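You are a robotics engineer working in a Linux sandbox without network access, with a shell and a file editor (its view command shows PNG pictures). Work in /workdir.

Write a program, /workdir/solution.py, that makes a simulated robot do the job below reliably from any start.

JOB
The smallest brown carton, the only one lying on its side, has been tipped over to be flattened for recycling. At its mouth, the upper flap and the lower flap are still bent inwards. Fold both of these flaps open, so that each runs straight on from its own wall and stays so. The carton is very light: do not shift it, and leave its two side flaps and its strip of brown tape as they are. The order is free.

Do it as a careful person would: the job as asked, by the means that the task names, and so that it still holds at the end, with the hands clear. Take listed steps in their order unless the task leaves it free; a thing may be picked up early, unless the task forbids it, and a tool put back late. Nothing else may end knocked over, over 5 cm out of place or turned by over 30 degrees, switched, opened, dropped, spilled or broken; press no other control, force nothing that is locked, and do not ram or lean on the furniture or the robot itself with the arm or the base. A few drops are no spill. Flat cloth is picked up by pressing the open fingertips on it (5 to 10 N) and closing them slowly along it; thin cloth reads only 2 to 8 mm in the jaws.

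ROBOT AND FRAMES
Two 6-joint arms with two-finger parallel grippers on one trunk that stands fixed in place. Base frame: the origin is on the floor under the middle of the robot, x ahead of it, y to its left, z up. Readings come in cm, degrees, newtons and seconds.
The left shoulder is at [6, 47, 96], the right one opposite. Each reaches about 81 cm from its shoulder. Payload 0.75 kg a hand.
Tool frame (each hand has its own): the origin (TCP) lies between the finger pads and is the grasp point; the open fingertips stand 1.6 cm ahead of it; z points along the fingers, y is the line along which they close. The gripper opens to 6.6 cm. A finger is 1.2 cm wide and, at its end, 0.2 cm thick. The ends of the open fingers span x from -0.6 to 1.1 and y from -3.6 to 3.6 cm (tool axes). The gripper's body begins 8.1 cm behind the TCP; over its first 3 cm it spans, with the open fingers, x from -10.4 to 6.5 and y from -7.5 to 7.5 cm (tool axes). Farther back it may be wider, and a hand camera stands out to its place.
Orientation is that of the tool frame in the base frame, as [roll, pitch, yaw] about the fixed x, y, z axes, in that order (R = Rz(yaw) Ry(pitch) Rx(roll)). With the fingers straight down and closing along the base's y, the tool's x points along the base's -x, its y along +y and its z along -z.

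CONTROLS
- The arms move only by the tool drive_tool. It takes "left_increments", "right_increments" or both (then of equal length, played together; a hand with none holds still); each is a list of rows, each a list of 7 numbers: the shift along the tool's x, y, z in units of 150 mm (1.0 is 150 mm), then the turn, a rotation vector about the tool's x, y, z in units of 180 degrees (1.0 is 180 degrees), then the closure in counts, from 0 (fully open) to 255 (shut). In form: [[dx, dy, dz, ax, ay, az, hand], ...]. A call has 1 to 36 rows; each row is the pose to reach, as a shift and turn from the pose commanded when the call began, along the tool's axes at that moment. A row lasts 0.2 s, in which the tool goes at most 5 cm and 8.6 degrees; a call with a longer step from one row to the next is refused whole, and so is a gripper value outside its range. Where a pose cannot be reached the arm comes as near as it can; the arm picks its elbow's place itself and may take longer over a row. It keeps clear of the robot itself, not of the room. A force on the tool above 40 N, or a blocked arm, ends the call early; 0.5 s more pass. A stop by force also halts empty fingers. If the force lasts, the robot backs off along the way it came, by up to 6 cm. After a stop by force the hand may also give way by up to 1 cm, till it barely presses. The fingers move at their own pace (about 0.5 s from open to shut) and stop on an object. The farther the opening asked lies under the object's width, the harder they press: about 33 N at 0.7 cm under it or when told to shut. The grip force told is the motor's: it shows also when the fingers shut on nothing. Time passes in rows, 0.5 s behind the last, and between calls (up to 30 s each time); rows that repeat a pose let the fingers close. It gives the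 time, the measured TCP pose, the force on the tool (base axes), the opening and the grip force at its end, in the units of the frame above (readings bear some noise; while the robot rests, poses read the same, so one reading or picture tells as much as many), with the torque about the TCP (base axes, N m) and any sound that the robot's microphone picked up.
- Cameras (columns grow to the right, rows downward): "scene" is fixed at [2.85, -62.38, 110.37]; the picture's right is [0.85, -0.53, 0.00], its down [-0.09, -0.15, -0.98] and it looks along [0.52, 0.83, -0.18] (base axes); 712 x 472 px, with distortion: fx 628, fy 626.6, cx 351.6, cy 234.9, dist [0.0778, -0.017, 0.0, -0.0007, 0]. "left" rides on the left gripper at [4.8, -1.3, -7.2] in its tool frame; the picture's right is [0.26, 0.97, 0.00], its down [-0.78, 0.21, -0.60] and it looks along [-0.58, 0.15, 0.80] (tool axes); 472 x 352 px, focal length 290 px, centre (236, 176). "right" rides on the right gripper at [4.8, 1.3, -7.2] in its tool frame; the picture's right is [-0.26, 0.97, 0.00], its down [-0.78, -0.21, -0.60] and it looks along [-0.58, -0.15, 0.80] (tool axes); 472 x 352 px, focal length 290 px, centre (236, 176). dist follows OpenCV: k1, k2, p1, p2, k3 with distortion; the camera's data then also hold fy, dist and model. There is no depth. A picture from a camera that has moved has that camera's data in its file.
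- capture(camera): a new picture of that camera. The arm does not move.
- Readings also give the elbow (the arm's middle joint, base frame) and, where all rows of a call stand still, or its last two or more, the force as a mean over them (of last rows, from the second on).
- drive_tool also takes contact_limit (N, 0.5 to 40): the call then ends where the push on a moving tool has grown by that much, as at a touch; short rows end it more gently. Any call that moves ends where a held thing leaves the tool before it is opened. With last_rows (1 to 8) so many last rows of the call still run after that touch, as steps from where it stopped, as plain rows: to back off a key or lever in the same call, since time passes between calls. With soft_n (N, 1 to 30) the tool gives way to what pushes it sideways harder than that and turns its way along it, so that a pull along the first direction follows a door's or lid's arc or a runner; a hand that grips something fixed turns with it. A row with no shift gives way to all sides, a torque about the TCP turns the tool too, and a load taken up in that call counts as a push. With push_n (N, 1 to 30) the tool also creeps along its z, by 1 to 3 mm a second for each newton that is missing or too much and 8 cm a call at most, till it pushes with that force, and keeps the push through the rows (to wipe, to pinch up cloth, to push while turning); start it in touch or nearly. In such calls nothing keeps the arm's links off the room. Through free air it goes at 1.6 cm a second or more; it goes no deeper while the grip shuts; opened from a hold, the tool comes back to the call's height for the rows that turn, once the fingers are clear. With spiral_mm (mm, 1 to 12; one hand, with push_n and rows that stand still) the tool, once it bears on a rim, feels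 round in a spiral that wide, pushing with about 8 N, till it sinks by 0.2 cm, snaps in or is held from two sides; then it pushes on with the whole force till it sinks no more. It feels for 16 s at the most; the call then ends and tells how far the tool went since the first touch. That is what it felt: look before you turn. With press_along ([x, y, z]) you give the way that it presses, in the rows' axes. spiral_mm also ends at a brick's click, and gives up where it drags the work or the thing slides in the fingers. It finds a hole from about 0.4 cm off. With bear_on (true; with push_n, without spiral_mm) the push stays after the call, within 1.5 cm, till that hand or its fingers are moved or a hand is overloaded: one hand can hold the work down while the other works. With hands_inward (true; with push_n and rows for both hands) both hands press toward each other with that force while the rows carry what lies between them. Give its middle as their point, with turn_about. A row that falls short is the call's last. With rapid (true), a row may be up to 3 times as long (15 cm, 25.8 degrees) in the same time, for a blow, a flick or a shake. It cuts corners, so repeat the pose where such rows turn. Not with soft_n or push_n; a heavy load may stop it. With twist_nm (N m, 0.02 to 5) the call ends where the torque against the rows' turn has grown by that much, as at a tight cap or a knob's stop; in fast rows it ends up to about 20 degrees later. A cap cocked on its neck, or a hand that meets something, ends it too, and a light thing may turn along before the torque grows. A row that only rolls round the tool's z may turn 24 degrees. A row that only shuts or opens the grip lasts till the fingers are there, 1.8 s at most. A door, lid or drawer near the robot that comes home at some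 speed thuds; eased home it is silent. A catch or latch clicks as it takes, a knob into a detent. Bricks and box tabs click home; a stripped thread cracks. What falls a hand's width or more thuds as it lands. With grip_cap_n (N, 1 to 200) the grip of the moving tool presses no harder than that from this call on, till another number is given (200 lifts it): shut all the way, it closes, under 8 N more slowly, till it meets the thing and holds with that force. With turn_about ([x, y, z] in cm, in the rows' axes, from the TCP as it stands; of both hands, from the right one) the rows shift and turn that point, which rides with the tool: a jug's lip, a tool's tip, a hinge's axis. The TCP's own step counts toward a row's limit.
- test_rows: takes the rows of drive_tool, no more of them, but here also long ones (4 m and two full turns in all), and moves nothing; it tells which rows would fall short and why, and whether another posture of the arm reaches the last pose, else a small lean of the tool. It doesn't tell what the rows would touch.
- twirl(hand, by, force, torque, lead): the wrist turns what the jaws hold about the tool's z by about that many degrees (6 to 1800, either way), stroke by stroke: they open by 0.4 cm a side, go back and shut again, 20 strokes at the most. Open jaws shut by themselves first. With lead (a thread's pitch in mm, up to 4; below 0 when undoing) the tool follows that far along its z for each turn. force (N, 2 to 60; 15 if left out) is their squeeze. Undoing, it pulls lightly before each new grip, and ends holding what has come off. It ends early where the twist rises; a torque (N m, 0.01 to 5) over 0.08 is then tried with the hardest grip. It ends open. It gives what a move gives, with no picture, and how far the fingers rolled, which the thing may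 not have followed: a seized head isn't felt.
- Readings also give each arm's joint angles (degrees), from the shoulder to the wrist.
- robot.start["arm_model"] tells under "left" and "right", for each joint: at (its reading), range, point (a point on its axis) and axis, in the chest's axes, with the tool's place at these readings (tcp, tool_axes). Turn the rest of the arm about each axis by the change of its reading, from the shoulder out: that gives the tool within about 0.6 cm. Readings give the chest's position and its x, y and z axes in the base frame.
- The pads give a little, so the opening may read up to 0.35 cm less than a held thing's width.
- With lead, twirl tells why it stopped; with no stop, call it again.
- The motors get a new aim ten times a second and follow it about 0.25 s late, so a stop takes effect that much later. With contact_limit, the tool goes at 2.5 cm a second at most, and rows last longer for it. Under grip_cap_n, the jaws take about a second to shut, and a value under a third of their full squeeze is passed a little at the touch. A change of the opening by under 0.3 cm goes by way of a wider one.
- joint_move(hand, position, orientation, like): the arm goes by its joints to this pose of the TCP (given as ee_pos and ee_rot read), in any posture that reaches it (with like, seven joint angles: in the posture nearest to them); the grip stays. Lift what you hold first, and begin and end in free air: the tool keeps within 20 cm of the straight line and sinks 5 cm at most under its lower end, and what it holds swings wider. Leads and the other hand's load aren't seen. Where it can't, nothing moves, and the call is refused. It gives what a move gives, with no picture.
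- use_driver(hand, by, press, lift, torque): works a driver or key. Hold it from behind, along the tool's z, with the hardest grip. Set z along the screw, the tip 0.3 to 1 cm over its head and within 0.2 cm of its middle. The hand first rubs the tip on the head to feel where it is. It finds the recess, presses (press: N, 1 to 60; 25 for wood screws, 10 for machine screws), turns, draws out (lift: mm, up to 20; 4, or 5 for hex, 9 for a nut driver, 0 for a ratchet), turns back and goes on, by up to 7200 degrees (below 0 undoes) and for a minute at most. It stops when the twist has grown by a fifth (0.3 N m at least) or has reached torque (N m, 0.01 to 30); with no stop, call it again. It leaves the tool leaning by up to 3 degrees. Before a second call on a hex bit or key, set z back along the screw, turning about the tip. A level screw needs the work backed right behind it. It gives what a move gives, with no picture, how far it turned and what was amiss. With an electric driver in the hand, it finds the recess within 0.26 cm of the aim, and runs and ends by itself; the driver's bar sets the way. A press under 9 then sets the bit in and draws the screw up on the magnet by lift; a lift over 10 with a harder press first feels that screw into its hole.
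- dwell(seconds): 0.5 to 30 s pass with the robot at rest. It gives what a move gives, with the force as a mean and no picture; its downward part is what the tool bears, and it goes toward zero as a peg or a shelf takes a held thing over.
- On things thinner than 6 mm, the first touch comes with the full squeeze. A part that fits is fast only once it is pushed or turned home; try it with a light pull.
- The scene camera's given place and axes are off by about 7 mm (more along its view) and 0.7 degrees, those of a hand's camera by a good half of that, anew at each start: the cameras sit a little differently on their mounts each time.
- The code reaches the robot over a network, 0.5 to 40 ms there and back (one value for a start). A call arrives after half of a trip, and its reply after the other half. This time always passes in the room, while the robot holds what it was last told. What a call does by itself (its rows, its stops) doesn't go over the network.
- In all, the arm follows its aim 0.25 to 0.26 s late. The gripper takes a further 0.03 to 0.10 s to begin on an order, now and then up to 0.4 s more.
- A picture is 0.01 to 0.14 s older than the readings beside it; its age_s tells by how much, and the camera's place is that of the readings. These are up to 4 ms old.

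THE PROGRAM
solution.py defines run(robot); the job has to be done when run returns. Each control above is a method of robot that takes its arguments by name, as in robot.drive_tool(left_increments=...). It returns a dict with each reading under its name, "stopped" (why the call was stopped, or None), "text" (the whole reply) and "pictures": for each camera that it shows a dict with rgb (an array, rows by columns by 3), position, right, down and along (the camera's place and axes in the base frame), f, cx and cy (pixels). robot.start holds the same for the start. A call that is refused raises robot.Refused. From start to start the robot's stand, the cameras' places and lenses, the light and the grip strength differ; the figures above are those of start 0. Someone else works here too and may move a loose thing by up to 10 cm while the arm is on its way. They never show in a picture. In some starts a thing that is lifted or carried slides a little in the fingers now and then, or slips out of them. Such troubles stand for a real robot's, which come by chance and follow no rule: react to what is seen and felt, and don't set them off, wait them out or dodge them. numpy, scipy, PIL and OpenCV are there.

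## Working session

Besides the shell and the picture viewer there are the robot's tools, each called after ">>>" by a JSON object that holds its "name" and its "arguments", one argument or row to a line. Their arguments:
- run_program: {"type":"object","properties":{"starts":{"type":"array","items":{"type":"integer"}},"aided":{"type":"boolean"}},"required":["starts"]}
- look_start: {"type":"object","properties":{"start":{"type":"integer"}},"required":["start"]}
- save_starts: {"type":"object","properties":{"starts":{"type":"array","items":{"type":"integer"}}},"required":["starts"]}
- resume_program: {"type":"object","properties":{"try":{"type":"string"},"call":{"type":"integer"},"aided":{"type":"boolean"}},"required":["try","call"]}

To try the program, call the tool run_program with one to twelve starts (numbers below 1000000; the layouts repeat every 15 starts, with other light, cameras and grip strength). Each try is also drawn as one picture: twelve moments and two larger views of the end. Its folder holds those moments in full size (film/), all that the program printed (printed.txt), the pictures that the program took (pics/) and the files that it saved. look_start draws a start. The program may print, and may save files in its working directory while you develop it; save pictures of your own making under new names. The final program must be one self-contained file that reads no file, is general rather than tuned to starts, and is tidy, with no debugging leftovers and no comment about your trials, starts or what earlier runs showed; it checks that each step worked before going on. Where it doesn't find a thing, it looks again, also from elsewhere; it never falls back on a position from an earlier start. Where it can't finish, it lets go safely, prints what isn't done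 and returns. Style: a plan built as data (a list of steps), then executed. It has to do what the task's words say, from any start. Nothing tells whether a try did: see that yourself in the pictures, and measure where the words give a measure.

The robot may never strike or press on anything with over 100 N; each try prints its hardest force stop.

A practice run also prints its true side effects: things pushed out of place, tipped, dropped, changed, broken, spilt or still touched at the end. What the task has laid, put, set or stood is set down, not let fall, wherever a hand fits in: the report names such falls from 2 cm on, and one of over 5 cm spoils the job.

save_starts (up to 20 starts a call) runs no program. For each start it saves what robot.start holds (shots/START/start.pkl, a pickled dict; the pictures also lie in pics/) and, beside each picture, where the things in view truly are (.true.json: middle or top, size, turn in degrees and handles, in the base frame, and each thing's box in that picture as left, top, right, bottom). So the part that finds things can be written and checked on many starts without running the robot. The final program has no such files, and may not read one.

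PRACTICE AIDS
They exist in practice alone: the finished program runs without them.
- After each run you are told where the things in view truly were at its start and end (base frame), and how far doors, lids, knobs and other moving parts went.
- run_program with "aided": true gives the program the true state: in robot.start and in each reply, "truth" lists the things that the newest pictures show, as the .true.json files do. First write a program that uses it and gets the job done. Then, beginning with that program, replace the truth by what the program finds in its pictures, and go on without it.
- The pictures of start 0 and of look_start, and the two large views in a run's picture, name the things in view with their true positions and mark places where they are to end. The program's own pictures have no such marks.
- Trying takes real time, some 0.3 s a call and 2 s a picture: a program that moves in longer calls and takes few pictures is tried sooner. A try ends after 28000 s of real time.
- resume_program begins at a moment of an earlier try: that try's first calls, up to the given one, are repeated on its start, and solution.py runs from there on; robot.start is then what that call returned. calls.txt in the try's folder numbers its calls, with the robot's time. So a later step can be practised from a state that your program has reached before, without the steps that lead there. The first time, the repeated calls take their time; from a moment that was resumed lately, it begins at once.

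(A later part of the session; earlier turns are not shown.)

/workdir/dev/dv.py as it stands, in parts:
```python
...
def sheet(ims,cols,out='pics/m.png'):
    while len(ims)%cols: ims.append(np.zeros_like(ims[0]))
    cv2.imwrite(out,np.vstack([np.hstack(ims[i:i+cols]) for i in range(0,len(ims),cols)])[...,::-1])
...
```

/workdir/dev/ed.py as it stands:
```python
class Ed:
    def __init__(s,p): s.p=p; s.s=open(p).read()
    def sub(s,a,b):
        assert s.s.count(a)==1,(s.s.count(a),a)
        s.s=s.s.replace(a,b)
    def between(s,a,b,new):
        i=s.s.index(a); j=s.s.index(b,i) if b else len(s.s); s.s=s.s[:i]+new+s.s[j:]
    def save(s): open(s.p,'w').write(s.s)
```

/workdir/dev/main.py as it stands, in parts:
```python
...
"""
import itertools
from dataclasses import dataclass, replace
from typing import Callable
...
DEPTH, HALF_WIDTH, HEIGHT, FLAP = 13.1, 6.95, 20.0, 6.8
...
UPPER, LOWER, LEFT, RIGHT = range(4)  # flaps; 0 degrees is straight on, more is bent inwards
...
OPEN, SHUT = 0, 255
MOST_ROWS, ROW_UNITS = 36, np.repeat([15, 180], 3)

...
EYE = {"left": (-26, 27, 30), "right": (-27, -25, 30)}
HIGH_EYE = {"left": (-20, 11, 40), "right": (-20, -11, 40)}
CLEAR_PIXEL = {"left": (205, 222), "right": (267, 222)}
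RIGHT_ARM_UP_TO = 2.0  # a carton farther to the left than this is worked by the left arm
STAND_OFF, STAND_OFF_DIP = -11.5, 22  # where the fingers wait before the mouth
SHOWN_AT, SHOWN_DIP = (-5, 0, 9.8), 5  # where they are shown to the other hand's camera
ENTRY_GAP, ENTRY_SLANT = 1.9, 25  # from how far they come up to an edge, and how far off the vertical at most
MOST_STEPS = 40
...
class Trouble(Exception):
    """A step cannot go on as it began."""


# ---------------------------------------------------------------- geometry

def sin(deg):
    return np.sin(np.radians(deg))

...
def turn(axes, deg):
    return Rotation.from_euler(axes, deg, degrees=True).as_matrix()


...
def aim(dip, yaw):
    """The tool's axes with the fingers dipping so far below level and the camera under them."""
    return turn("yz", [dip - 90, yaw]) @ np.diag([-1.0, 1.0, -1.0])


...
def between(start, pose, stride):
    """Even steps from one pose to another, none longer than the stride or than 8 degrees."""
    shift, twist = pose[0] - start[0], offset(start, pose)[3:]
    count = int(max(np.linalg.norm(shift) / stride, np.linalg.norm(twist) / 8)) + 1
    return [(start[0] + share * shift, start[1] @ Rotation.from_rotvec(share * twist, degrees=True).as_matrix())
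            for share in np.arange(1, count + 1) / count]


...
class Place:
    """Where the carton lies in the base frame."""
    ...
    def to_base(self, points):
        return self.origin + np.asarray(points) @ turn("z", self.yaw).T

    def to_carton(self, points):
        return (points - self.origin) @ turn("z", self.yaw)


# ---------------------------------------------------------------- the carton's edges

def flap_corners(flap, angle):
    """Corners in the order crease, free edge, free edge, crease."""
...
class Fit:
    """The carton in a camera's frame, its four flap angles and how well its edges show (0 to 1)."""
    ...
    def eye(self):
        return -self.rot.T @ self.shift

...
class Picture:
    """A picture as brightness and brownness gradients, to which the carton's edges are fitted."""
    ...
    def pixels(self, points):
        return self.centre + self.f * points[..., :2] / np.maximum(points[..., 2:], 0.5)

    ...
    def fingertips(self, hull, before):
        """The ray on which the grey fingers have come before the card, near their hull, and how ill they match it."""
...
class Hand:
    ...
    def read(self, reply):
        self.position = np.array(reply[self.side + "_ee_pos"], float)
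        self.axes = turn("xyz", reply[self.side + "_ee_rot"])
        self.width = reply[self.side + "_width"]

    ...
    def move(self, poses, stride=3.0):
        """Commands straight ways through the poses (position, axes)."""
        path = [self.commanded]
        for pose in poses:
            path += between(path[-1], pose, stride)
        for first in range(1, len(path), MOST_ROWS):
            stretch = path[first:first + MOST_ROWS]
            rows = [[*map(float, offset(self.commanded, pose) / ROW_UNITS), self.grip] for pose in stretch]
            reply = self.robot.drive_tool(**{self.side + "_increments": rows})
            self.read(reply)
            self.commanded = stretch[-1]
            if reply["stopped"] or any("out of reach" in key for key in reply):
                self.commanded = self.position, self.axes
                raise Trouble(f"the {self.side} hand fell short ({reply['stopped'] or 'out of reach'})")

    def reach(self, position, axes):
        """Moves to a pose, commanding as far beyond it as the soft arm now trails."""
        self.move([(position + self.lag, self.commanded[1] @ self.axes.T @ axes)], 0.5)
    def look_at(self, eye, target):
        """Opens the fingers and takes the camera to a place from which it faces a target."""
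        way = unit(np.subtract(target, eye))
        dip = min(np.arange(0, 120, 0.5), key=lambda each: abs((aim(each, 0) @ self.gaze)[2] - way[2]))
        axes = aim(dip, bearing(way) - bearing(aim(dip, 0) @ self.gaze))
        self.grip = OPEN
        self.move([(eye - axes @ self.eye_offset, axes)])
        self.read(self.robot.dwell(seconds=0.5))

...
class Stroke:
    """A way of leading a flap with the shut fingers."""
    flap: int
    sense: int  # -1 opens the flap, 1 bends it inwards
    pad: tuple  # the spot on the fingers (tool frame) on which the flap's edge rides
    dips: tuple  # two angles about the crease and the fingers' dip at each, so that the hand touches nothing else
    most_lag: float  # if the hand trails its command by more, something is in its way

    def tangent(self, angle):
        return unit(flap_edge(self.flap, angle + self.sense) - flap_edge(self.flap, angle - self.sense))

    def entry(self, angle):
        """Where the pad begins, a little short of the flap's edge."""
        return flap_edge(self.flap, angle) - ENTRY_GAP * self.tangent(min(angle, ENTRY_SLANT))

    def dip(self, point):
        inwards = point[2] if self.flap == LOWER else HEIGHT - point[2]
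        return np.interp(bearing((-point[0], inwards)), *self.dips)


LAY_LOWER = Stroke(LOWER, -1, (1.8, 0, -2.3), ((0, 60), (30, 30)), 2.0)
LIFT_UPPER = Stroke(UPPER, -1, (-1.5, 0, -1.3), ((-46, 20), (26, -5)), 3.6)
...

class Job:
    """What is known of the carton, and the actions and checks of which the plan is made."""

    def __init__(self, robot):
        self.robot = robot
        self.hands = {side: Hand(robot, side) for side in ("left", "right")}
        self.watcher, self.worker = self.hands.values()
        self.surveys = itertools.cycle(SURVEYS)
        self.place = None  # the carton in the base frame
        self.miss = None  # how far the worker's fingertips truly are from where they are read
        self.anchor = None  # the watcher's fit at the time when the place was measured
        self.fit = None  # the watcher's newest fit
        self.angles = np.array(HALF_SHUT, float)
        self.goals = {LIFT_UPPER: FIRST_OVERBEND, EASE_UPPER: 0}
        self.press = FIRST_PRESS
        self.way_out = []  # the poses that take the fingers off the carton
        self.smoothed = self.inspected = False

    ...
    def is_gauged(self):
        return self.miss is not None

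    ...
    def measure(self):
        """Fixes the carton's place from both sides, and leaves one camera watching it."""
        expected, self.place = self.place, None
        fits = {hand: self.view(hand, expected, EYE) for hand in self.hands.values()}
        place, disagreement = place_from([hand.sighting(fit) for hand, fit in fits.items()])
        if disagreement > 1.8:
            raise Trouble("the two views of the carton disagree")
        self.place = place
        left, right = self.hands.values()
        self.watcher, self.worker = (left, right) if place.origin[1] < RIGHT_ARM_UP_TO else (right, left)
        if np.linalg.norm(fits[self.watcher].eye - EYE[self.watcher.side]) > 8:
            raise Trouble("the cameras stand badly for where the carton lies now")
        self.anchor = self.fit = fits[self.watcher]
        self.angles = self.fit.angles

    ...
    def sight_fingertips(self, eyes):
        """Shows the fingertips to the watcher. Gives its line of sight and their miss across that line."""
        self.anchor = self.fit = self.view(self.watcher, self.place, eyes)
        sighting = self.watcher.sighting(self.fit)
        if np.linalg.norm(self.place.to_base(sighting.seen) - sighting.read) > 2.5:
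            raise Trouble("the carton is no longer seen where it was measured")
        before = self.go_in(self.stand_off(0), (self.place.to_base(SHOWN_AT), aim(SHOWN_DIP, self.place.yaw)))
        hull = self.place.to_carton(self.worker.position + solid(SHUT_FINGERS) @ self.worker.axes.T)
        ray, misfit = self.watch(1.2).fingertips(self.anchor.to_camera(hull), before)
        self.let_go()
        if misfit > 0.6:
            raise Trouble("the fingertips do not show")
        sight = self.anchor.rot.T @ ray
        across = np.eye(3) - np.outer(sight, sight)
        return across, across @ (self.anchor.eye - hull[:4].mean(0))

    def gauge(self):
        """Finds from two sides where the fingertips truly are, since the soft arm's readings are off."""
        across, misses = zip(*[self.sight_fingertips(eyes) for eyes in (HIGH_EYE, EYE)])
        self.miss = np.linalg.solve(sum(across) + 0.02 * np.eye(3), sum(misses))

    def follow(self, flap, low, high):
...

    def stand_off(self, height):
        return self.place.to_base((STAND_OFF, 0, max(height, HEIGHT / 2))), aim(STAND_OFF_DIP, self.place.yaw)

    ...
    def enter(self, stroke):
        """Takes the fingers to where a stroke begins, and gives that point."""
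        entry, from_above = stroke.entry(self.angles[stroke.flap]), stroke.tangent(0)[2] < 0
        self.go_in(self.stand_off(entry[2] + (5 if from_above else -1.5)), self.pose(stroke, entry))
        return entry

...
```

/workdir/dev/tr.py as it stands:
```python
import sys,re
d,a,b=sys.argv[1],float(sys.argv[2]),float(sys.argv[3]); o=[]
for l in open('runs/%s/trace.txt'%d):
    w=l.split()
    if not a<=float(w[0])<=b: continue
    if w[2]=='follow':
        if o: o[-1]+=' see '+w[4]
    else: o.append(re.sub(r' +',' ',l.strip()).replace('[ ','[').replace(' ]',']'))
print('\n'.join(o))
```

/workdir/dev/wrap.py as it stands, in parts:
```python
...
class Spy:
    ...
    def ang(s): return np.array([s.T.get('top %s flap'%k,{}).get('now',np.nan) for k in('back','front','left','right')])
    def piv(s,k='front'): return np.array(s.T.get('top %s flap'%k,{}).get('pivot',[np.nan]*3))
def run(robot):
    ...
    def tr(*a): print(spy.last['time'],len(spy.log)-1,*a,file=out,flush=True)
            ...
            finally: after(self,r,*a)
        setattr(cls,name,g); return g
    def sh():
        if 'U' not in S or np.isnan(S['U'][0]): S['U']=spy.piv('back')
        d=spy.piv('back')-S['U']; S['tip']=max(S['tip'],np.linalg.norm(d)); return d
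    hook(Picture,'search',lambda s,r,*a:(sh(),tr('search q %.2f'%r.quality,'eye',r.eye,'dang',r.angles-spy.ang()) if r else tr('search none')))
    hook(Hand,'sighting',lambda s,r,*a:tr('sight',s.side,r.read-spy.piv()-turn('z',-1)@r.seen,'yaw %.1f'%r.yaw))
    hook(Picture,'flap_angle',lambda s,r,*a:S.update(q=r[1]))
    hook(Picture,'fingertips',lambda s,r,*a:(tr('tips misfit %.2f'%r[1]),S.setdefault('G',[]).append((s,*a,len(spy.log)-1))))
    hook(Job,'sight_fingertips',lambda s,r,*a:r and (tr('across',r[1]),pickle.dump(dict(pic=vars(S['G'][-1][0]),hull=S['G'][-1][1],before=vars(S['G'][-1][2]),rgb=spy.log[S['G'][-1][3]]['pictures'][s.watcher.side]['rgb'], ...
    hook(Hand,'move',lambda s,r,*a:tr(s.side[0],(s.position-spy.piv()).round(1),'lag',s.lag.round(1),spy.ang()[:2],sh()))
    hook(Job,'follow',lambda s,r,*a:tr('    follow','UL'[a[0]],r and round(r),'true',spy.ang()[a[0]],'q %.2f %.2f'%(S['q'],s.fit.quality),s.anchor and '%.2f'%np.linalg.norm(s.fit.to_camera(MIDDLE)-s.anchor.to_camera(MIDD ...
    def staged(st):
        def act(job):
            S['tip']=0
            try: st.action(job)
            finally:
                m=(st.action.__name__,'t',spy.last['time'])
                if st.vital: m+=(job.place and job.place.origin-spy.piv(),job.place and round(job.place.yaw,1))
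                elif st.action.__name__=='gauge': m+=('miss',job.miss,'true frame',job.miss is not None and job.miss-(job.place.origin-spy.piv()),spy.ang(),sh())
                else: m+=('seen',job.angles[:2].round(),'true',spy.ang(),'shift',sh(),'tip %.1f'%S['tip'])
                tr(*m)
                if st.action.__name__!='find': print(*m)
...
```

>>> {"name": "run_program", "arguments": {
  "starts": [3,6,7,12],
  "aided": true
}}

```text
start 3: the program ran to its end; ended at 66 s after 59 calls; force stops 0; side effects: none; picture: runs/022_start3/film.png
truly, at the start (base frame, cm): small carton top front flap middle [50.8, -4.6, 74.5], turned to 43.2 degrees (shut 90.0, open 0.0); small carton top back flap middle [51.3, -4.7, 89.1], turned to 56.5 degrees (shut 90.0, open 0.0); small carton top right flap middle [49.5, -12.7, 82.0], turned to -19.6 degrees (shut 90.0, open 0.0); small carton top left flap middle [49.7, 3.0, 82.0], turned to -12.7 degrees (shut 90.0, open 0.0); small carton end panel middle [59.5, -4.8, 92.0], turned to 0.0 degrees (shut 0.0, open 88.0); small carton tape middle [60.7, -4.8, 92.6], turned -91.0 degrees; small carton side panel middle [59.4, -11.7, 82.1], turned to -0.0 degrees (shut 0.0, open 88.0); small carton tape length middle [64.1, -4.9, 92.2], turned to 23.3 degrees (shut 0.0, open 165.0); small carton far side panel middle [59.7, 2.1, 82.1], turned to -0.0 degrees (shut 0.0, open 88.0); small carton bottom right flap middle [66.2, -8.4, 82.1], turned to 90.0 degrees (shut 90.0, open 0.0); small carton middle [59.6, -4.8, 72.2], turned -91.0 degrees; small carton bottom front flap middle [65.9, -4.9, 75.6], turned to 90.2 degrees (shut 90.0, open 0.0)
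truly, at the end (base frame, cm): small carton top front flap middle [49.9, -4.6, 72.5], turned to 6.7 degrees (shut 90.0, open 0.0); small carton top back flap middle [51.3, -4.7, 89.1], turned to 56.6 degrees (shut 90.0, open 0.0); small carton top right flap middle [49.5, -12.7, 82.0], turned to -19.6 degrees (shut 90.0, open 0.0); small carton top left flap middle [49.7, 3.0, 82.0], turned to -12.7 degrees (shut 90.0, open 0.0); small carton side panel middle [59.4, -11.7, 82.1], turned to 0.0 degrees (shut 0.0, open 88.0); small carton middle [59.6, -4.8, 72.2], turned -91.0 degrees; small carton far side panel middle [59.7, 2.1, 82.1], turned to -0.0 degrees (shut 0.0, open 88.0); small carton end panel middle [59.5, -4.8, 92.0], turned to 0.0 degrees (shut 0.0, open 88.0); small carton tape middle [60.7, -4.8, 92.6], turned -91.0 degrees; small carton bottom front flap middle [65.9, -4.9, 75.6], turned to 90.2 degrees (shut 90.0, open 0.0); small carton bottom right flap middle [66.2, -8.4, 82.1], turned to 90.0 degrees (shut 90.0, open 0.0); small carton tape length middle [66.4, -4.9, 79.2], turned to -0.0 degrees (shut 0.0, open 165.0); small carton tape length middle [66.4, -4.9, 82.1], turned to 0.0 degrees (shut 0.0, open 165.0); small carton bottom left flap middle [66.3, -1.4, 82.1], turned to 90.0 degrees (shut 90.0, open 0.0); small carton tape length middle [64.1, -4.9, 92.2], turned to 23.3 degrees (shut 0.0, open 165.0); small carton bottom back flap middle [65.9, -4.9, 88.6], turned to 89.7 degrees (shut 90.0, open 0.0)
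truly, parts that move: small carton top front flap turns from 90 (shut) to 0 (open) degrees: 43.2 at the start, 0.2 to 43.2 on the way, 6.7 at the end; small carton top back flap turns from 90 (shut) to 0 (open) degrees: 56.5 at the start, 56.5 to 56.6 on the way, 56.6 at the end; small carton top right flap turns from 90 (shut) to 0 (open) degrees: -19.6 at the start, -19.6 to -19.6 on the way, -19.6 at the end; small carton top left flap turns from 90 (shut) to 0 (open) degrees: -12.7 at the start, -12.7 to -12.7 on the way, -12.7 at the end; small carton end panel turns from 0 (shut) to 88 (open) degrees: 0 at the start, 0 to 0 on the way, 0 at the end; small carton side panel turns from 0 (shut) to 88 (open) degrees: -0 at the start, -0 to -0 on the way, 0 at the end; small carton tape length turns from 0 (shut) to 165 (open) degrees: 23.3 at the start, 23.3 to 23.3 on the way, 23.3 at the end; small carton far side panel turns from 0 (shut) to 88 (open) degrees: -0 at the start, -0 to -0 on the way, -0 at the end
measure t 15.3 [-0.17 -0.28  0.06] 0.0
gauge t 18.9 miss None true frame False [ 56.5  43.2 -12.7 -19.6] [0. 0. 0.]
Could not gauge the fingertips: the left hand fell short (out of reach).
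measure t 25.2 [-0.19 -0.1  -0.11] -0.4
gauge t 29.0 miss None true frame False [ 56.5  43.2 -12.7 -19.6] [0. 0. 0.]
Could not gauge the fingertips: the left hand fell short (out of reach).
measure t 35.4 [-0.21 -0.11 -0.1 ] -0.5
gauge t 39.2 miss None true frame False [ 56.5  43.2 -12.7 -19.6] [0. 0. 0.]
Could not gauge the fingertips: the left hand fell short (out of reach).
measure t 45.5 [-0.2  -0.15 -0.09] -0.4
fold_lower t 65.7 seen [56.  8.] true [ 56.6   6.7 -12.7 -19.6] shift [0. 0. 0.] tip 0.0
Not done: gauge the fingertips.

start 6: the program ran to its end; ended at 67 s after 67 calls; force stops 0; side effects: none; picture: runs/022_start6/film.png
truly, at the start (base frame, cm): small carton top front flap middle [50.8, -4.6, 74.5], turned to 43.2 degrees (shut 90.0, open 0.0); small carton top back flap middle [51.3, -4.7, 89.1], turned to 56.5 degrees (shut 90.0, open 0.0); small carton top left flap middle [49.7, 3.0, 82.0], turned to -12.7 degrees (shut 90.0, open 0.0); small carton top right flap middle [49.5, -12.7, 82.0], turned to -19.6 degrees (shut 90.0, open 0.0); small carton end panel middle [59.5, -4.8, 92.0], turned to 0.0 degrees (shut 0.0, open 88.0); small carton tape middle [60.7, -4.8, 92.6], turned -91.0 degrees; small carton far side panel middle [59.7, 2.1, 82.1], turned to -0.0 degrees (shut 0.0, open 88.0); small carton tape length middle [64.1, -4.9, 92.2], turned to 23.3 degrees (shut 0.0, open 165.0); small carton side panel middle [59.4, -11.7, 82.1], turned to -0.0 degrees (shut 0.0, open 88.0); small carton middle [59.6, -4.8, 72.2], turned -91.0 degrees
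truly, at the end (base frame, cm): small carton top front flap middle [50.1, -4.7, 72.5], turned to 6.7 degrees (shut 90.0, open 0.0); small carton top back flap middle [51.5, -4.7, 89.1], turned to 56.6 degrees (shut 90.0, open 0.0); small carton top left flap middle [50.1, 3.0, 82.0], turned to -12.7 degrees (shut 90.0, open 0.0); small carton top right flap middle [49.5, -12.7, 82.0], turned to -19.6 degrees (shut 90.0, open 0.0); small carton side panel middle [59.4, -12.0, 82.1], turned to 0.0 degrees (shut 0.0, open 88.0); small carton far side panel middle [60.1, 1.7, 82.1], turned to -0.0 degrees (shut 0.0, open 88.0); small carton middle [59.8, -5.2, 72.2], turned -93.0 degrees; small carton end panel middle [59.7, -5.1, 92.0], turned to 0.0 degrees (shut 0.0, open 88.0); small carton tape middle [60.9, -5.2, 92.6], turned -93.0 degrees; small carton bottom front flap middle [66.1, -5.5, 75.6], turned to 90.2 degrees (shut 90.0, open 0.0); small carton tape length middle [66.6, -5.5, 79.2], turned to -0.0 degrees (shut 0.0, open 165.0); small carton bottom right flap middle [66.2, -9.0, 82.1], turned to 90.0 degrees (shut 90.0, open 0.0); small carton bottom left flap middle [66.6, -2.0, 82.1], turned to 90.0 degrees (shut 90.0, open 0.0); small carton tape length middle [64.3, -5.4, 92.2], turned to 23.3 degrees (shut 0.0, open 165.0); small carton bottom back flap middle [66.1, -5.5, 88.6], turned to 89.7 degrees (shut 90.0, open 0.0)
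truly, parts that move: small carton top front flap turns from 90 (shut) to 0 (open) degrees: 43.2 at the start, 0 to 43.2 on the way, 6.7 at the end; small carton top back flap turns from 90 (shut) to 0 (open) degrees: 56.5 at the start, 56.5 to 56.6 on the way, 56.6 at the end; small carton top left flap turns from 90 (shut) to 0 (open) degrees: -12.7 at the start, -12.7 to -12.7 on the way, -12.7 at the end; small carton top right flap turns from 90 (shut) to 0 (open) degrees: -19.6 at the start, -19.6 to -19.6 on the way, -19.6 at the end; small carton end panel turns from 0 (shut) to 88 (open) degrees: 0 at the start, 0 to 0 on the way, 0 at the end; small carton far side panel turns from 0 (shut) to 88 (open) degrees: -0 at the start, -0 to -0 on the way, -0 at the end; small carton tape length turns from 0 (shut) to 165 (open) degrees: 23.3 at the start, 23.3 to 23.3 on the way, 23.3 at the end; small carton side panel turns from 0 (shut) to 88 (open) degrees: -0 at the start, -0 to -0 on the way, 0 at the end
measure t 15.2 [-0.24 -0.5   0.04] -1.0
gauge t 18.6 miss None true frame False [ 56.5  43.2 -12.7 -19.6] [0. 0. 0.]
Could not gauge the fingertips: the left hand fell short (out of reach).
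measure t 24.8 [-0.2  -0.57  0.01] -1.3
gauge t 28.6 miss None true frame False [ 56.5  43.2 -12.7 -19.6] [0. 0. 0.]
Could not gauge the fingertips: the left hand fell short (out of reach).
measure t 34.8 [-0.18 -0.62  0.03] -1.5
gauge t 38.3 miss None true frame False [ 56.5  43.2 -12.7 -19.6] [0. 0. 0.]
Could not gauge the fingertips: the left hand fell short (out of reach).
measure t 44.5 [-0.17 -0.63 -0.  ] -1.4
fold_lower t 67.4 seen [56.  7.] true [ 56.6   6.7 -12.7 -19.6] shift [ 0.2 -0.1  0. ] tip 0.2
Not done: gauge the fingertips.

start 7: the program ran to its end; ended at 51 s after 52 calls; force stops 0; side effects: none; picture: runs/022_start7/film.png
truly, at the start (base frame, cm): small carton top front flap middle [45.8, -4.6, 74.5], turned to 43.2 degrees (shut 90.0, open 0.0); small carton top back flap middle [46.3, -4.7, 89.1], turned to 56.5 degrees (shut 90.0, open 0.0); small carton top left flap middle [44.7, 3.0, 82.0], turned to -12.7 degrees (shut 90.0, open 0.0); small carton top right flap middle [44.5, -12.7, 82.0], turned to -19.6 degrees (shut 90.0, open 0.0); small carton end panel middle [54.5, -4.8, 92.0], turned to 0.0 degrees (shut 0.0, open 88.0); small carton tape middle [55.7, -4.8, 92.6], turned -91.0 degrees; small carton far side panel middle [54.7, 2.1, 82.1], turned to -0.0 degrees (shut 0.0, open 88.0); small carton side panel middle [54.4, -11.7, 82.1], turned to -0.0 degrees (shut 0.0, open 88.0); small carton tape length middle [59.1, -4.9, 92.2], turned to 23.3 degrees (shut 0.0, open 165.0); small carton middle [54.6, -4.8, 72.2], turned -91.0 degrees; small carton bottom front flap middle [60.9, -4.9, 75.6], turned to 90.2 degrees (shut 90.0, open 0.0)
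truly, at the end (base frame, cm): small carton top front flap middle [44.9, -4.6, 72.5], turned to 6.7 degrees (shut 90.0, open 0.0); small carton top back flap middle [46.3, -4.7, 89.1], turned to 56.6 degrees (shut 90.0, open 0.0); small carton top right flap middle [44.5, -12.7, 82.0], turned to -19.6 degrees (shut 90.0, open 0.0); small carton top left flap middle [44.7, 3.0, 82.0], turned to -12.7 degrees (shut 90.0, open 0.0); small carton side panel middle [54.4, -11.7, 82.1], turned to 0.0 degrees (shut 0.0, open 88.0); small carton middle [54.6, -4.8, 72.2], turned -91.0 degrees; small carton far side panel middle [54.7, 2.1, 82.1], turned to -0.0 degrees (shut 0.0, open 88.0); small carton end panel middle [54.5, -4.8, 92.0], turned to 0.0 degrees (shut 0.0, open 88.0); small carton tape middle [55.7, -4.8, 92.6], turned -91.0 degrees; small carton bottom right flap middle [61.2, -8.4, 82.1], turned to 90.0 degrees (shut 90.0, open 0.0); small carton bottom front flap middle [60.9, -4.9, 75.6], turned to 90.2 degrees (shut 90.0, open 0.0); small carton tape length middle [61.4, -4.9, 79.2], turned to -0.0 degrees (shut 0.0, open 165.0); small carton tape length middle [61.4, -4.9, 82.1], turned to 0.0 degrees (shut 0.0, open 165.0); small carton bottom left flap middle [61.3, -1.4, 82.1], turned to 90.0 degrees (shut 90.0, open 0.0); small carton tape length middle [59.1, -4.9, 92.2], turned to 23.3 degrees (shut 0.0, open 165.0)
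truly, parts that move: small carton top front flap turns from 90 (shut) to 0 (open) degrees: 43.2 at the start, 0.2 to 43.2 on the way, 6.7 at the end; small carton top back flap turns from 90 (shut) to 0 (open) degrees: 56.5 at the start, 56.5 to 56.6 on the way, 56.6 at the end; small carton top left flap turns from 90 (shut) to 0 (open) degrees: -12.7 at the start, -12.7 to -12.7 on the way, -12.7 at the end; small carton top right flap turns from 90 (shut) to 0 (open) degrees: -19.6 at the start, -19.6 to -19.6 on the way, -19.6 at the end; small carton end panel turns from 0 (shut) to 88 (open) degrees: 0 at the start, 0 to 0 on the way, 0 at the end; small carton far side panel turns from 0 (shut) to 88 (open) degrees: -0 at the start, -0 to -0 on the way, -0 at the end; small carton side panel turns from 0 (shut) to 88 (open) degrees: -0 at the start, -0 to -0 on the way, 0 at the end; small carton tape length turns from 0 (shut) to 165 (open) degrees: 23.3 at the start, 23.3 to 23.3 on the way, 23.3 at the end
measure t 14.9 [ 0.   -0.16 -0.52] -0.4
gauge t 37.0 miss [ 0.12 -3.04 -1.24] true frame [ 0.11 -2.88 -0.71] [ 56.5  43.2 -12.7 -19.6] [0. 0. 0.]
fold_lower t 51.5 seen [55.  8.] true [ 56.6   6.7 -12.7 -19.6] shift [0. 0. 0.] tip 0.0
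Done: the upper flap is 55 and the lower flap 8 degrees off straight.

start 12: the program ran to its end; ended at 84 s after 70 calls; force stops 0; side effects: low box tape was pushed out of place; picture: runs/022_start12/film.png
truly, at the start (base frame, cm): small carton top front flap middle [45.8, -4.7, 74.5], turned to 43.2 degrees (shut 90.0, open 0.0); small carton top back flap middle [46.3, -4.7, 89.1], turned to 56.5 degrees (shut 90.0, open 0.0); small carton top left flap middle [44.7, 3.0, 82.0], turned to -12.7 degrees (shut 90.0, open 0.0); small carton end panel middle [54.5, -4.8, 92.0], turned to 0.0 degrees (shut 0.0, open 88.0); small carton tape middle [55.7, -4.8, 92.6], turned -91.0 degrees; small carton top right flap middle [44.5, -12.7, 82.0], turned to -19.6 degrees (shut 90.0, open 0.0); small carton tape length middle [59.1, -4.9, 92.2], turned to 23.3 degrees (shut 0.0, open 165.0); small carton far side panel middle [54.7, 2.1, 82.1], turned to -0.0 degrees (shut 0.0, open 88.0); small carton side panel middle [54.4, -11.7, 82.1], turned to -0.0 degrees (shut 0.0, open 88.0); small carton middle [54.6, -4.8, 72.2], turned -91.0 degrees; small carton bottom front flap middle [60.9, -4.9, 75.6], turned to 90.2 degrees (shut 90.0, open 0.0)
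truly, at the end (base frame, cm): small carton top front flap middle [51.2, -4.4, 72.5], turned to 6.7 degrees (shut 90.0, open 0.0); small carton top back flap middle [52.6, -4.4, 89.1], turned to 56.6 degrees (shut 90.0, open 0.0); small carton top right flap middle [50.5, -12.4, 82.0], turned to -19.6 degrees (shut 90.0, open 0.0); small carton top left flap middle [51.3, 3.3, 82.0], turned to -12.7 degrees (shut 90.0, open 0.0); small carton middle [60.9, -4.9, 72.2], turned -93.0 degrees; small carton side panel middle [60.4, -11.8, 82.1], turned to -0.0 degrees (shut 0.0, open 88.0); small carton far side panel middle [61.2, 2.0, 82.1], turned to -0.0 degrees (shut 0.0, open 88.0); small carton end panel middle [60.8, -4.9, 92.0], turned to 0.0 degrees (shut 0.0, open 88.0); small carton tape middle [62.0, -5.0, 92.6], turned -93.0 degrees; small carton bottom front flap middle [67.2, -5.3, 75.6], turned to 90.2 degrees (shut 90.0, open 0.0); small carton bottom left flap middle [67.7, -1.8, 82.1], turned to 90.0 degrees (shut 90.0, open 0.0); small carton tape length middle [65.4, -5.2, 92.2], turned to 23.3 degrees (shut 0.0, open 165.0)
truly, parts that move: small carton top front flap turns from 90 (shut) to 0 (open) degrees: 43.2 at the start, 0.1 to 43.2 on the way, 6.7 at the end; small carton top back flap turns from 90 (shut) to 0 (open) degrees: 56.5 at the start, 56.5 to 56.6 on the way, 56.6 at the end; small carton top left flap turns from 90 (shut) to 0 (open) degrees: -12.7 at the start, -12.7 to -12.7 on the way, -12.7 at the end; small carton end panel turns from 0 (shut) to 88 (open) degrees: 0 at the start, 0 to 0 on the way, 0 at the end; small carton top right flap turns from 90 (shut) to 0 (open) degrees: -19.6 at the start, -19.6 to -19.6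 on the way, -19.6 at the end; small carton tape length turns from 0 (shut) to 165 (open) degrees: 23.3 at the start, 23.3 to 23.3 on the way, 23.3 at the end; small carton far side panel turns from 0 (shut) to 88 (open) degrees: -0 at the start, -0 to -0 on the way, -0 at the end; small carton side panel turns from 0 (shut) to 88 (open) degrees: -0 at the start, -0 to -0 on the way, -0 at the end
measure t 15.1 [ 0.11 -0.04 -0.7 ] 1.1
gauge t 37.0 miss [-1.71 -0.67 -1.84] true frame [-1.82 -0.63 -1.15] [ 56.5  43.2 -12.7 -19.6] [0. 0. 0.]
fold_lower t 40.7 seen [56. 42.] true [ 56.5  30.9 -12.7 -19.6] shift [3.4 0.1 0. ] tip 3.4
Could not fold the lower flap open: the carton is no longer seen where it was measured.
measure t 50.1 [-0.23  0.25 -0.75] -0.1
fold_lower t 58.1 seen [56. 30.] true [ 56.6  20.9 -12.7 -19.6] shift [6.3 0.1 0. ] tip 6.3
Could not fold the lower flap open: the carton is no longer seen where it was measured.
measure t 67.9 [-0.54  0.28 -0.81] -2.3
fold_lower t 84.1 seen [56.  9.] true [ 56.6   6.7 -12.7 -19.6] shift [6.3 0.2 0. ] tip 6.3
Done: the upper flap is 56 and the lower flap 9 degrees off straight.
```

```bash
cd /workdir && python3 dev/tr.py 022_start12 16 59 | grep -v "sight\|search"| cut -c1-100; python3 dev/tr.py 022_start3 16 19| cut -c1-100; grep -h "tips\|across" runs/022_start7/trace.txt; cat > dev/t10.py <<'E'
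from dv import *
ims=[]
def mk(v):
    p=Picture.__new__(Picture); p.__dict__.update(v); return p
for d in sys.argv[1:]:
    M=[];B=[];o=[]
    for fn in sorted(glob.glob('runs/%s/tips*.pkl'%d))[-2:]:
        g=pickle.load(open(fn,'rb')); pic,bef,hull,f=mk(g['pic']),mk(g['before']),g['hull'],Fit(**g['fit'])
        ray,mis=pic.fingertips(hull,bef); tip=hull[:4].mean(0); off=ray*(ray@tip)-tip
        s=f.rot.T@ray; M.append(np.eye(3)-np.outer(s,s)); B.append(f.rot.T@off); o.append(round(mis,2))
        c=pic.pixels(tip)
        for src in (np.clip((g['rgb']/255.)**.7*255,0,255).astype(np.uint8),np.dstack([np.clip((bef.brown-pic.brown)*255,0,255).astype(np.uint8)]*3)):
            im=cv2.resize(cv2.getRectSubPix(src,(101,101),tuple(c)),None,fx=3,fy=3,interpolation=cv2.INTER_CUBIC)
            cv2.polylines(im,[cv2.convexHull(((pic.pixels(hull+off)-c+50.5)*3).astype(np.int32))],True,(0,255,0),1)
            im=np.ascontiguousarray(im[::-1,::-1]); cv2.putText(im,d[9:],(5,20),0,.6,(255,255,0),2); ims.append(im)
            if len(sys.argv)>4: break
    x=np.linalg.solve(sum(M),sum(B)); print(d,o,x,'res %.2f'%np.linalg.norm(M[0]@x-B[0]))
sheet(ims,4)
E
python3 dev/t10.py 022_start7 022_start12
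```

```text
18.5 3 l [-16.3 9.9 32.] lag [-0.1 -0.4 -0.6] [56.5 43.2] [0. 0. 0.]
24.5 4 r [-11.3 -0.5 9.7] lag [-0.1 0.2 -0.4] [56.5 43.2] [0. 0. 0.]
26.4 5 r [-5. -0.1 9.4] lag [0.1 -0. -0.3] [56.5 43.2] [0. 0. 0.]
26.4 6 tips misfit 0.28
28.2 6 r [-11.2 -0.5 8.3] lag [-0.2 0.2 1.] [56.5 43.2] [0. 0. 0.]
28.2 6 across [-2.1 -0.33 -0.86]
29.9 6 l [-21.4 21.9 23.3] lag [0.2 0.2 0.4] [56.5 43.2] [0. 0. 0.]
33.4 7 r [-11.3 -0.5 8.3] lag [-0.1 0.2 1.] [56.5 43.2] [0. 0. 0.]
35.3 8 r [-5.1 -0.1 9.5] lag [0.2 -0.1 -0.4] [56.5 43.2] [0. 0. 0.]
35.3 9 tips misfit 0.14
37.0 9 r [-11.2 -0.5 8.3] lag [-0.2 0.2 1.] [56.5 43.2] [0. 0. 0.]
37.0 9 across [-2.08 -0.35 -1.62]
37.0 9 gauge t 37.0 miss [-1.71 -0.67 -1.84] true frame [-1.82 -0.63 -1.15] [56.5 43.2 -12.7 -19.6] 
37.8 10 r [-11.3 -0.5 9.4] lag [-0.1 0.2 1.1] [56.5 43.2] [0. 0. 0.]
40.7 11 r [-4.9 0. 6.4] lag [0.1 -0.2 -0.4] [56.5 31.] [3.4 0.1 0.]
40.7 12 fold_lower t 40.7 seen [56. 42.] true [56.5 30.9 -12.7 -19.6] shift [3.4 0.1 0.] tip 3.4
43.3 12 r [-14.7 -0.5 9.4] lag [-0.2 0.1 1.2] [56.6 30.6] [3.4 0.1 0.]
44.0 12 l [-24.9 22. 23.4] lag [0.2 0.1 0.4] [56.6 30.6] [3.4 0.1 0.]
49.1 13 r [-25. -21.5 22.9] lag [0.3 0.1 0.6] [56.6 30.6] [3.4 0.1 0.]
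50.1 14 measure t 50.1 [-0.23 0.25 -0.75] -0.1 see 30
55.4 15 r [-11.6 0.2 9.8] lag [-0.2 0. -0.4] [56.6 30.6] [3.4 0.1 0.]
58.1 16 r [-5.4 0.5 5.2] lag [0.2 -0.3 -0.4] [56.6 20.9] [6.3 0.1 0.]
58.1 17 fold_lower t 58.1 seen [56. 30.] true [56.6 20.9 -12.7 -19.6] shift [6.3 0.1 0.] tip 6.3
18.9 3 l [-16.9 10.6 31.8] lag [0. 0. 0.] [56.5 43.2] [0. 0. 0.]
18.9 3 gauge t 18.9 miss None true frame False [56.5 43.2 -12.7 -19.6] [0. 0. 0.]
18.9 3 r [-24.7 -20.8 23.9] lag [-0. 0. 0.3] [56.5 43.2] [0. 0. 0.]
26.3 6 tips misfit 0.06
28.1 6 across [-0.71 -2.3   0.63]
35.3 9 tips misfit 0.08
37.0 9 across [-1.48 -1.17  0.02]
022_start7 [np.float32(0.06), np.float32(0.08)] [ 0.31 -3.28 -1.5 ] res 0.12
022_start12 [np.float32(0.28), np.float32(0.14)] [-1.67 -0.73 -1.95] res 0.08
```

View /workdir/pics/m.png

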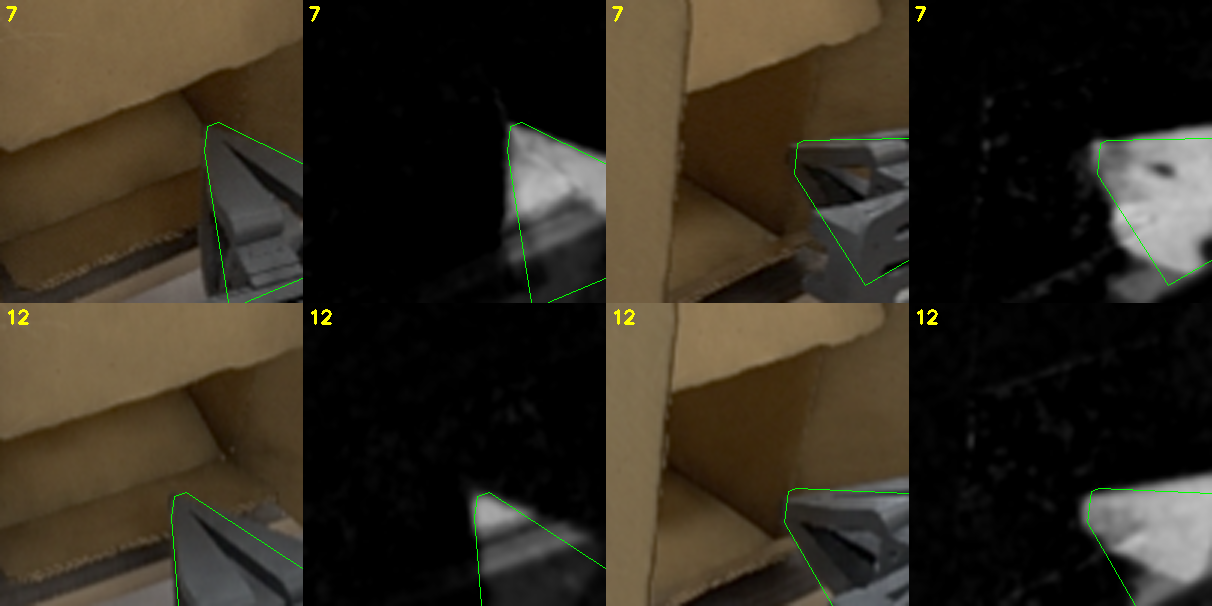

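```bash
cd /workdir && cat > /tmp/p.py <<'E'
import sys; sys.path.insert(0,'dev')
from ed import Ed
e=Ed('dev/main.py')
e.sub('(-20, 11, 40), "right": (-20, -11, 40)','(-21, 9.5, 39), "right": (-21, -9.5, 39)')
e.sub("(-5, 0, 9.8), 5","(-4.2, 0, 10.4), 5")
e.sub("import itertools\n","import contextlib\nimport itertools\n")
e.sub('''began."""

''','''began."""


class OutOfReach(Trouble):
    """An arm has not got all the way."""

''')
e.sub('''            if reply["stopped"] or any("out of reach" in key for key in reply):
                self.commanded = self.position, self.axes
                raise Trouble(f"the {self.side} hand fell short ({reply['stopped'] or 'out of reach'})")
''','''            if reply["stopped"] or any("out of reach" in key for key in reply):
                self.commanded = self.position, self.axes
                if reply["stopped"]:
                    raise Trouble(f"the {self.side} hand was stopped ({reply['stopped']})")
                raise OutOfReach(f"the {self.side} hand does not reach that far")
''')
e.sub('"""Opens the fingers and takes the camera to a place from which it faces a target."""','"""Opens the fingers and takes the camera as near as it gets to a place from which it faces a target."""')
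e.sub("np.arange(0, 120, 0.5)","np.arange(0, STEEPEST_DIP, 0.5)")
e.sub("        self.move([(eye - axes @ self.eye_offset, axes)])\n","        with contextlib.suppress(OutOfReach):\n            self.move([(eye - axes @ self.eye_offset, axes)])\n")
e.sub("MOST_ROWS, ROW_UNITS","STEEPEST_DIP = 82  # the wrist of a raised arm bends no farther down\nMOST_ROWS, ROW_UNITS")
e.sub('''        return (points - self.origin) @ turn("z", self.yaw)
''','''        return (points - self.origin) @ turn("z", self.yaw)

    def allowing_for(self, miss):
        """The place to steer by with fingers that truly are so far (carton's frame) from where they are read."""
        return Place(self.to_base(-miss), self.yaw)
''')
e.sub("        self.miss = None  # how far the worker's fingertips truly are from where they are read\n","        self.misses = {}  # how far a hand's fingertips truly are from where they are read\n")
e.sub("return self.miss is not None","return self.worker in self.misses")
e.sub("        self.miss = np.linalg.solve(sum(across) + 0.02 * np.eye(3), sum(misses))\n","""        self.misses[self.worker] = np.linalg.solve(sum(across) + 0.02 * np.eye(3), sum(misses))
        self.place = self.place.allowing_for(self.misses[self.worker])
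""")
e.sub("        self.place = place\n        left, right","        left, right")
e.sub("else (right, left)\n","else (right, left)\n        self.place = place.allowing_for(self.misses.get(self.worker, np.zeros(3)))\n")
e.sub("ENTRY_GAP, ENTRY_SLANT = 1.9, 25  # from how far they come up to an edge, and how far off the vertical at most","ENTRY_GAP = 2.4  # from how far they come up to a flap's edge")
e.sub("    most_lag: float","    slant: float  # the fingers come up to the edge at most this far off the vertical\n    most_lag: float")
e.sub("ENTRY_SLANT))","self.slant))")
e.between("LAY_LOWER = Stroke","\n\nclass Job","""LAY_LOWER = Stroke(LOWER, -1, (2.0, 0, -2.3), ((0, 60), (29, 29)), 14, 2.0)
LIFT_UPPER = Stroke(UPPER, -1, (-1.3, 0, -0.8), ((-46, 20), (26, -5)), 25, 3.6)
EASE_UPPER = Stroke(UPPER, 1, (1.5, 0, -0.4), ((-30, 10), (25, 5)), 25, 1.8)
""")
e.sub('''    def stand_off(self, height):
        return self.place.to_base((STAND_OFF, 0, max(height, HEIGHT / 2))), aim(STAND_OFF_DIP, self.place.yaw)''','''    def stand_off(self, height=0):
        return self.place.to_base((STAND_OFF, 0, max(height, HEIGHT / 2))), aim(STAND_OFF_DIP, self.place.yaw)''')
e.s=e.s.replace("self.stand_off(0)","self.stand_off()")
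e.sub("STAND_OFF, STAND_OFF_DIP = -11.5, 22","STAND_OFF, STAND_OFF_DIP = -11.5, 27")
e.sub("(5 if from_above else -1.5)","(6 if from_above else -1.5)")
e.save()
w=Ed('dev/wrap.py')
w.sub("m+=('miss',job.miss,'true frame',job.miss is not None and job.miss-(job.place.origin-spy.piv()),spy.ang(),sh())","m+=('miss',job.misses.get(job.worker),S.get('mis'),spy.ang()[:2],sh())")
w.sub("(tr('tips misfit %.2f'%r[1]),","(S.setdefault('mis',[]).append(round(float(r[1]),2)),")
w.save()
E
python3 /tmp/p.py && python3 -c "import sys; sys.path.insert(0,'dev'); import main" && cat dev/main.py dev/wrap.py > solution.py
```

```text
(no output)
```

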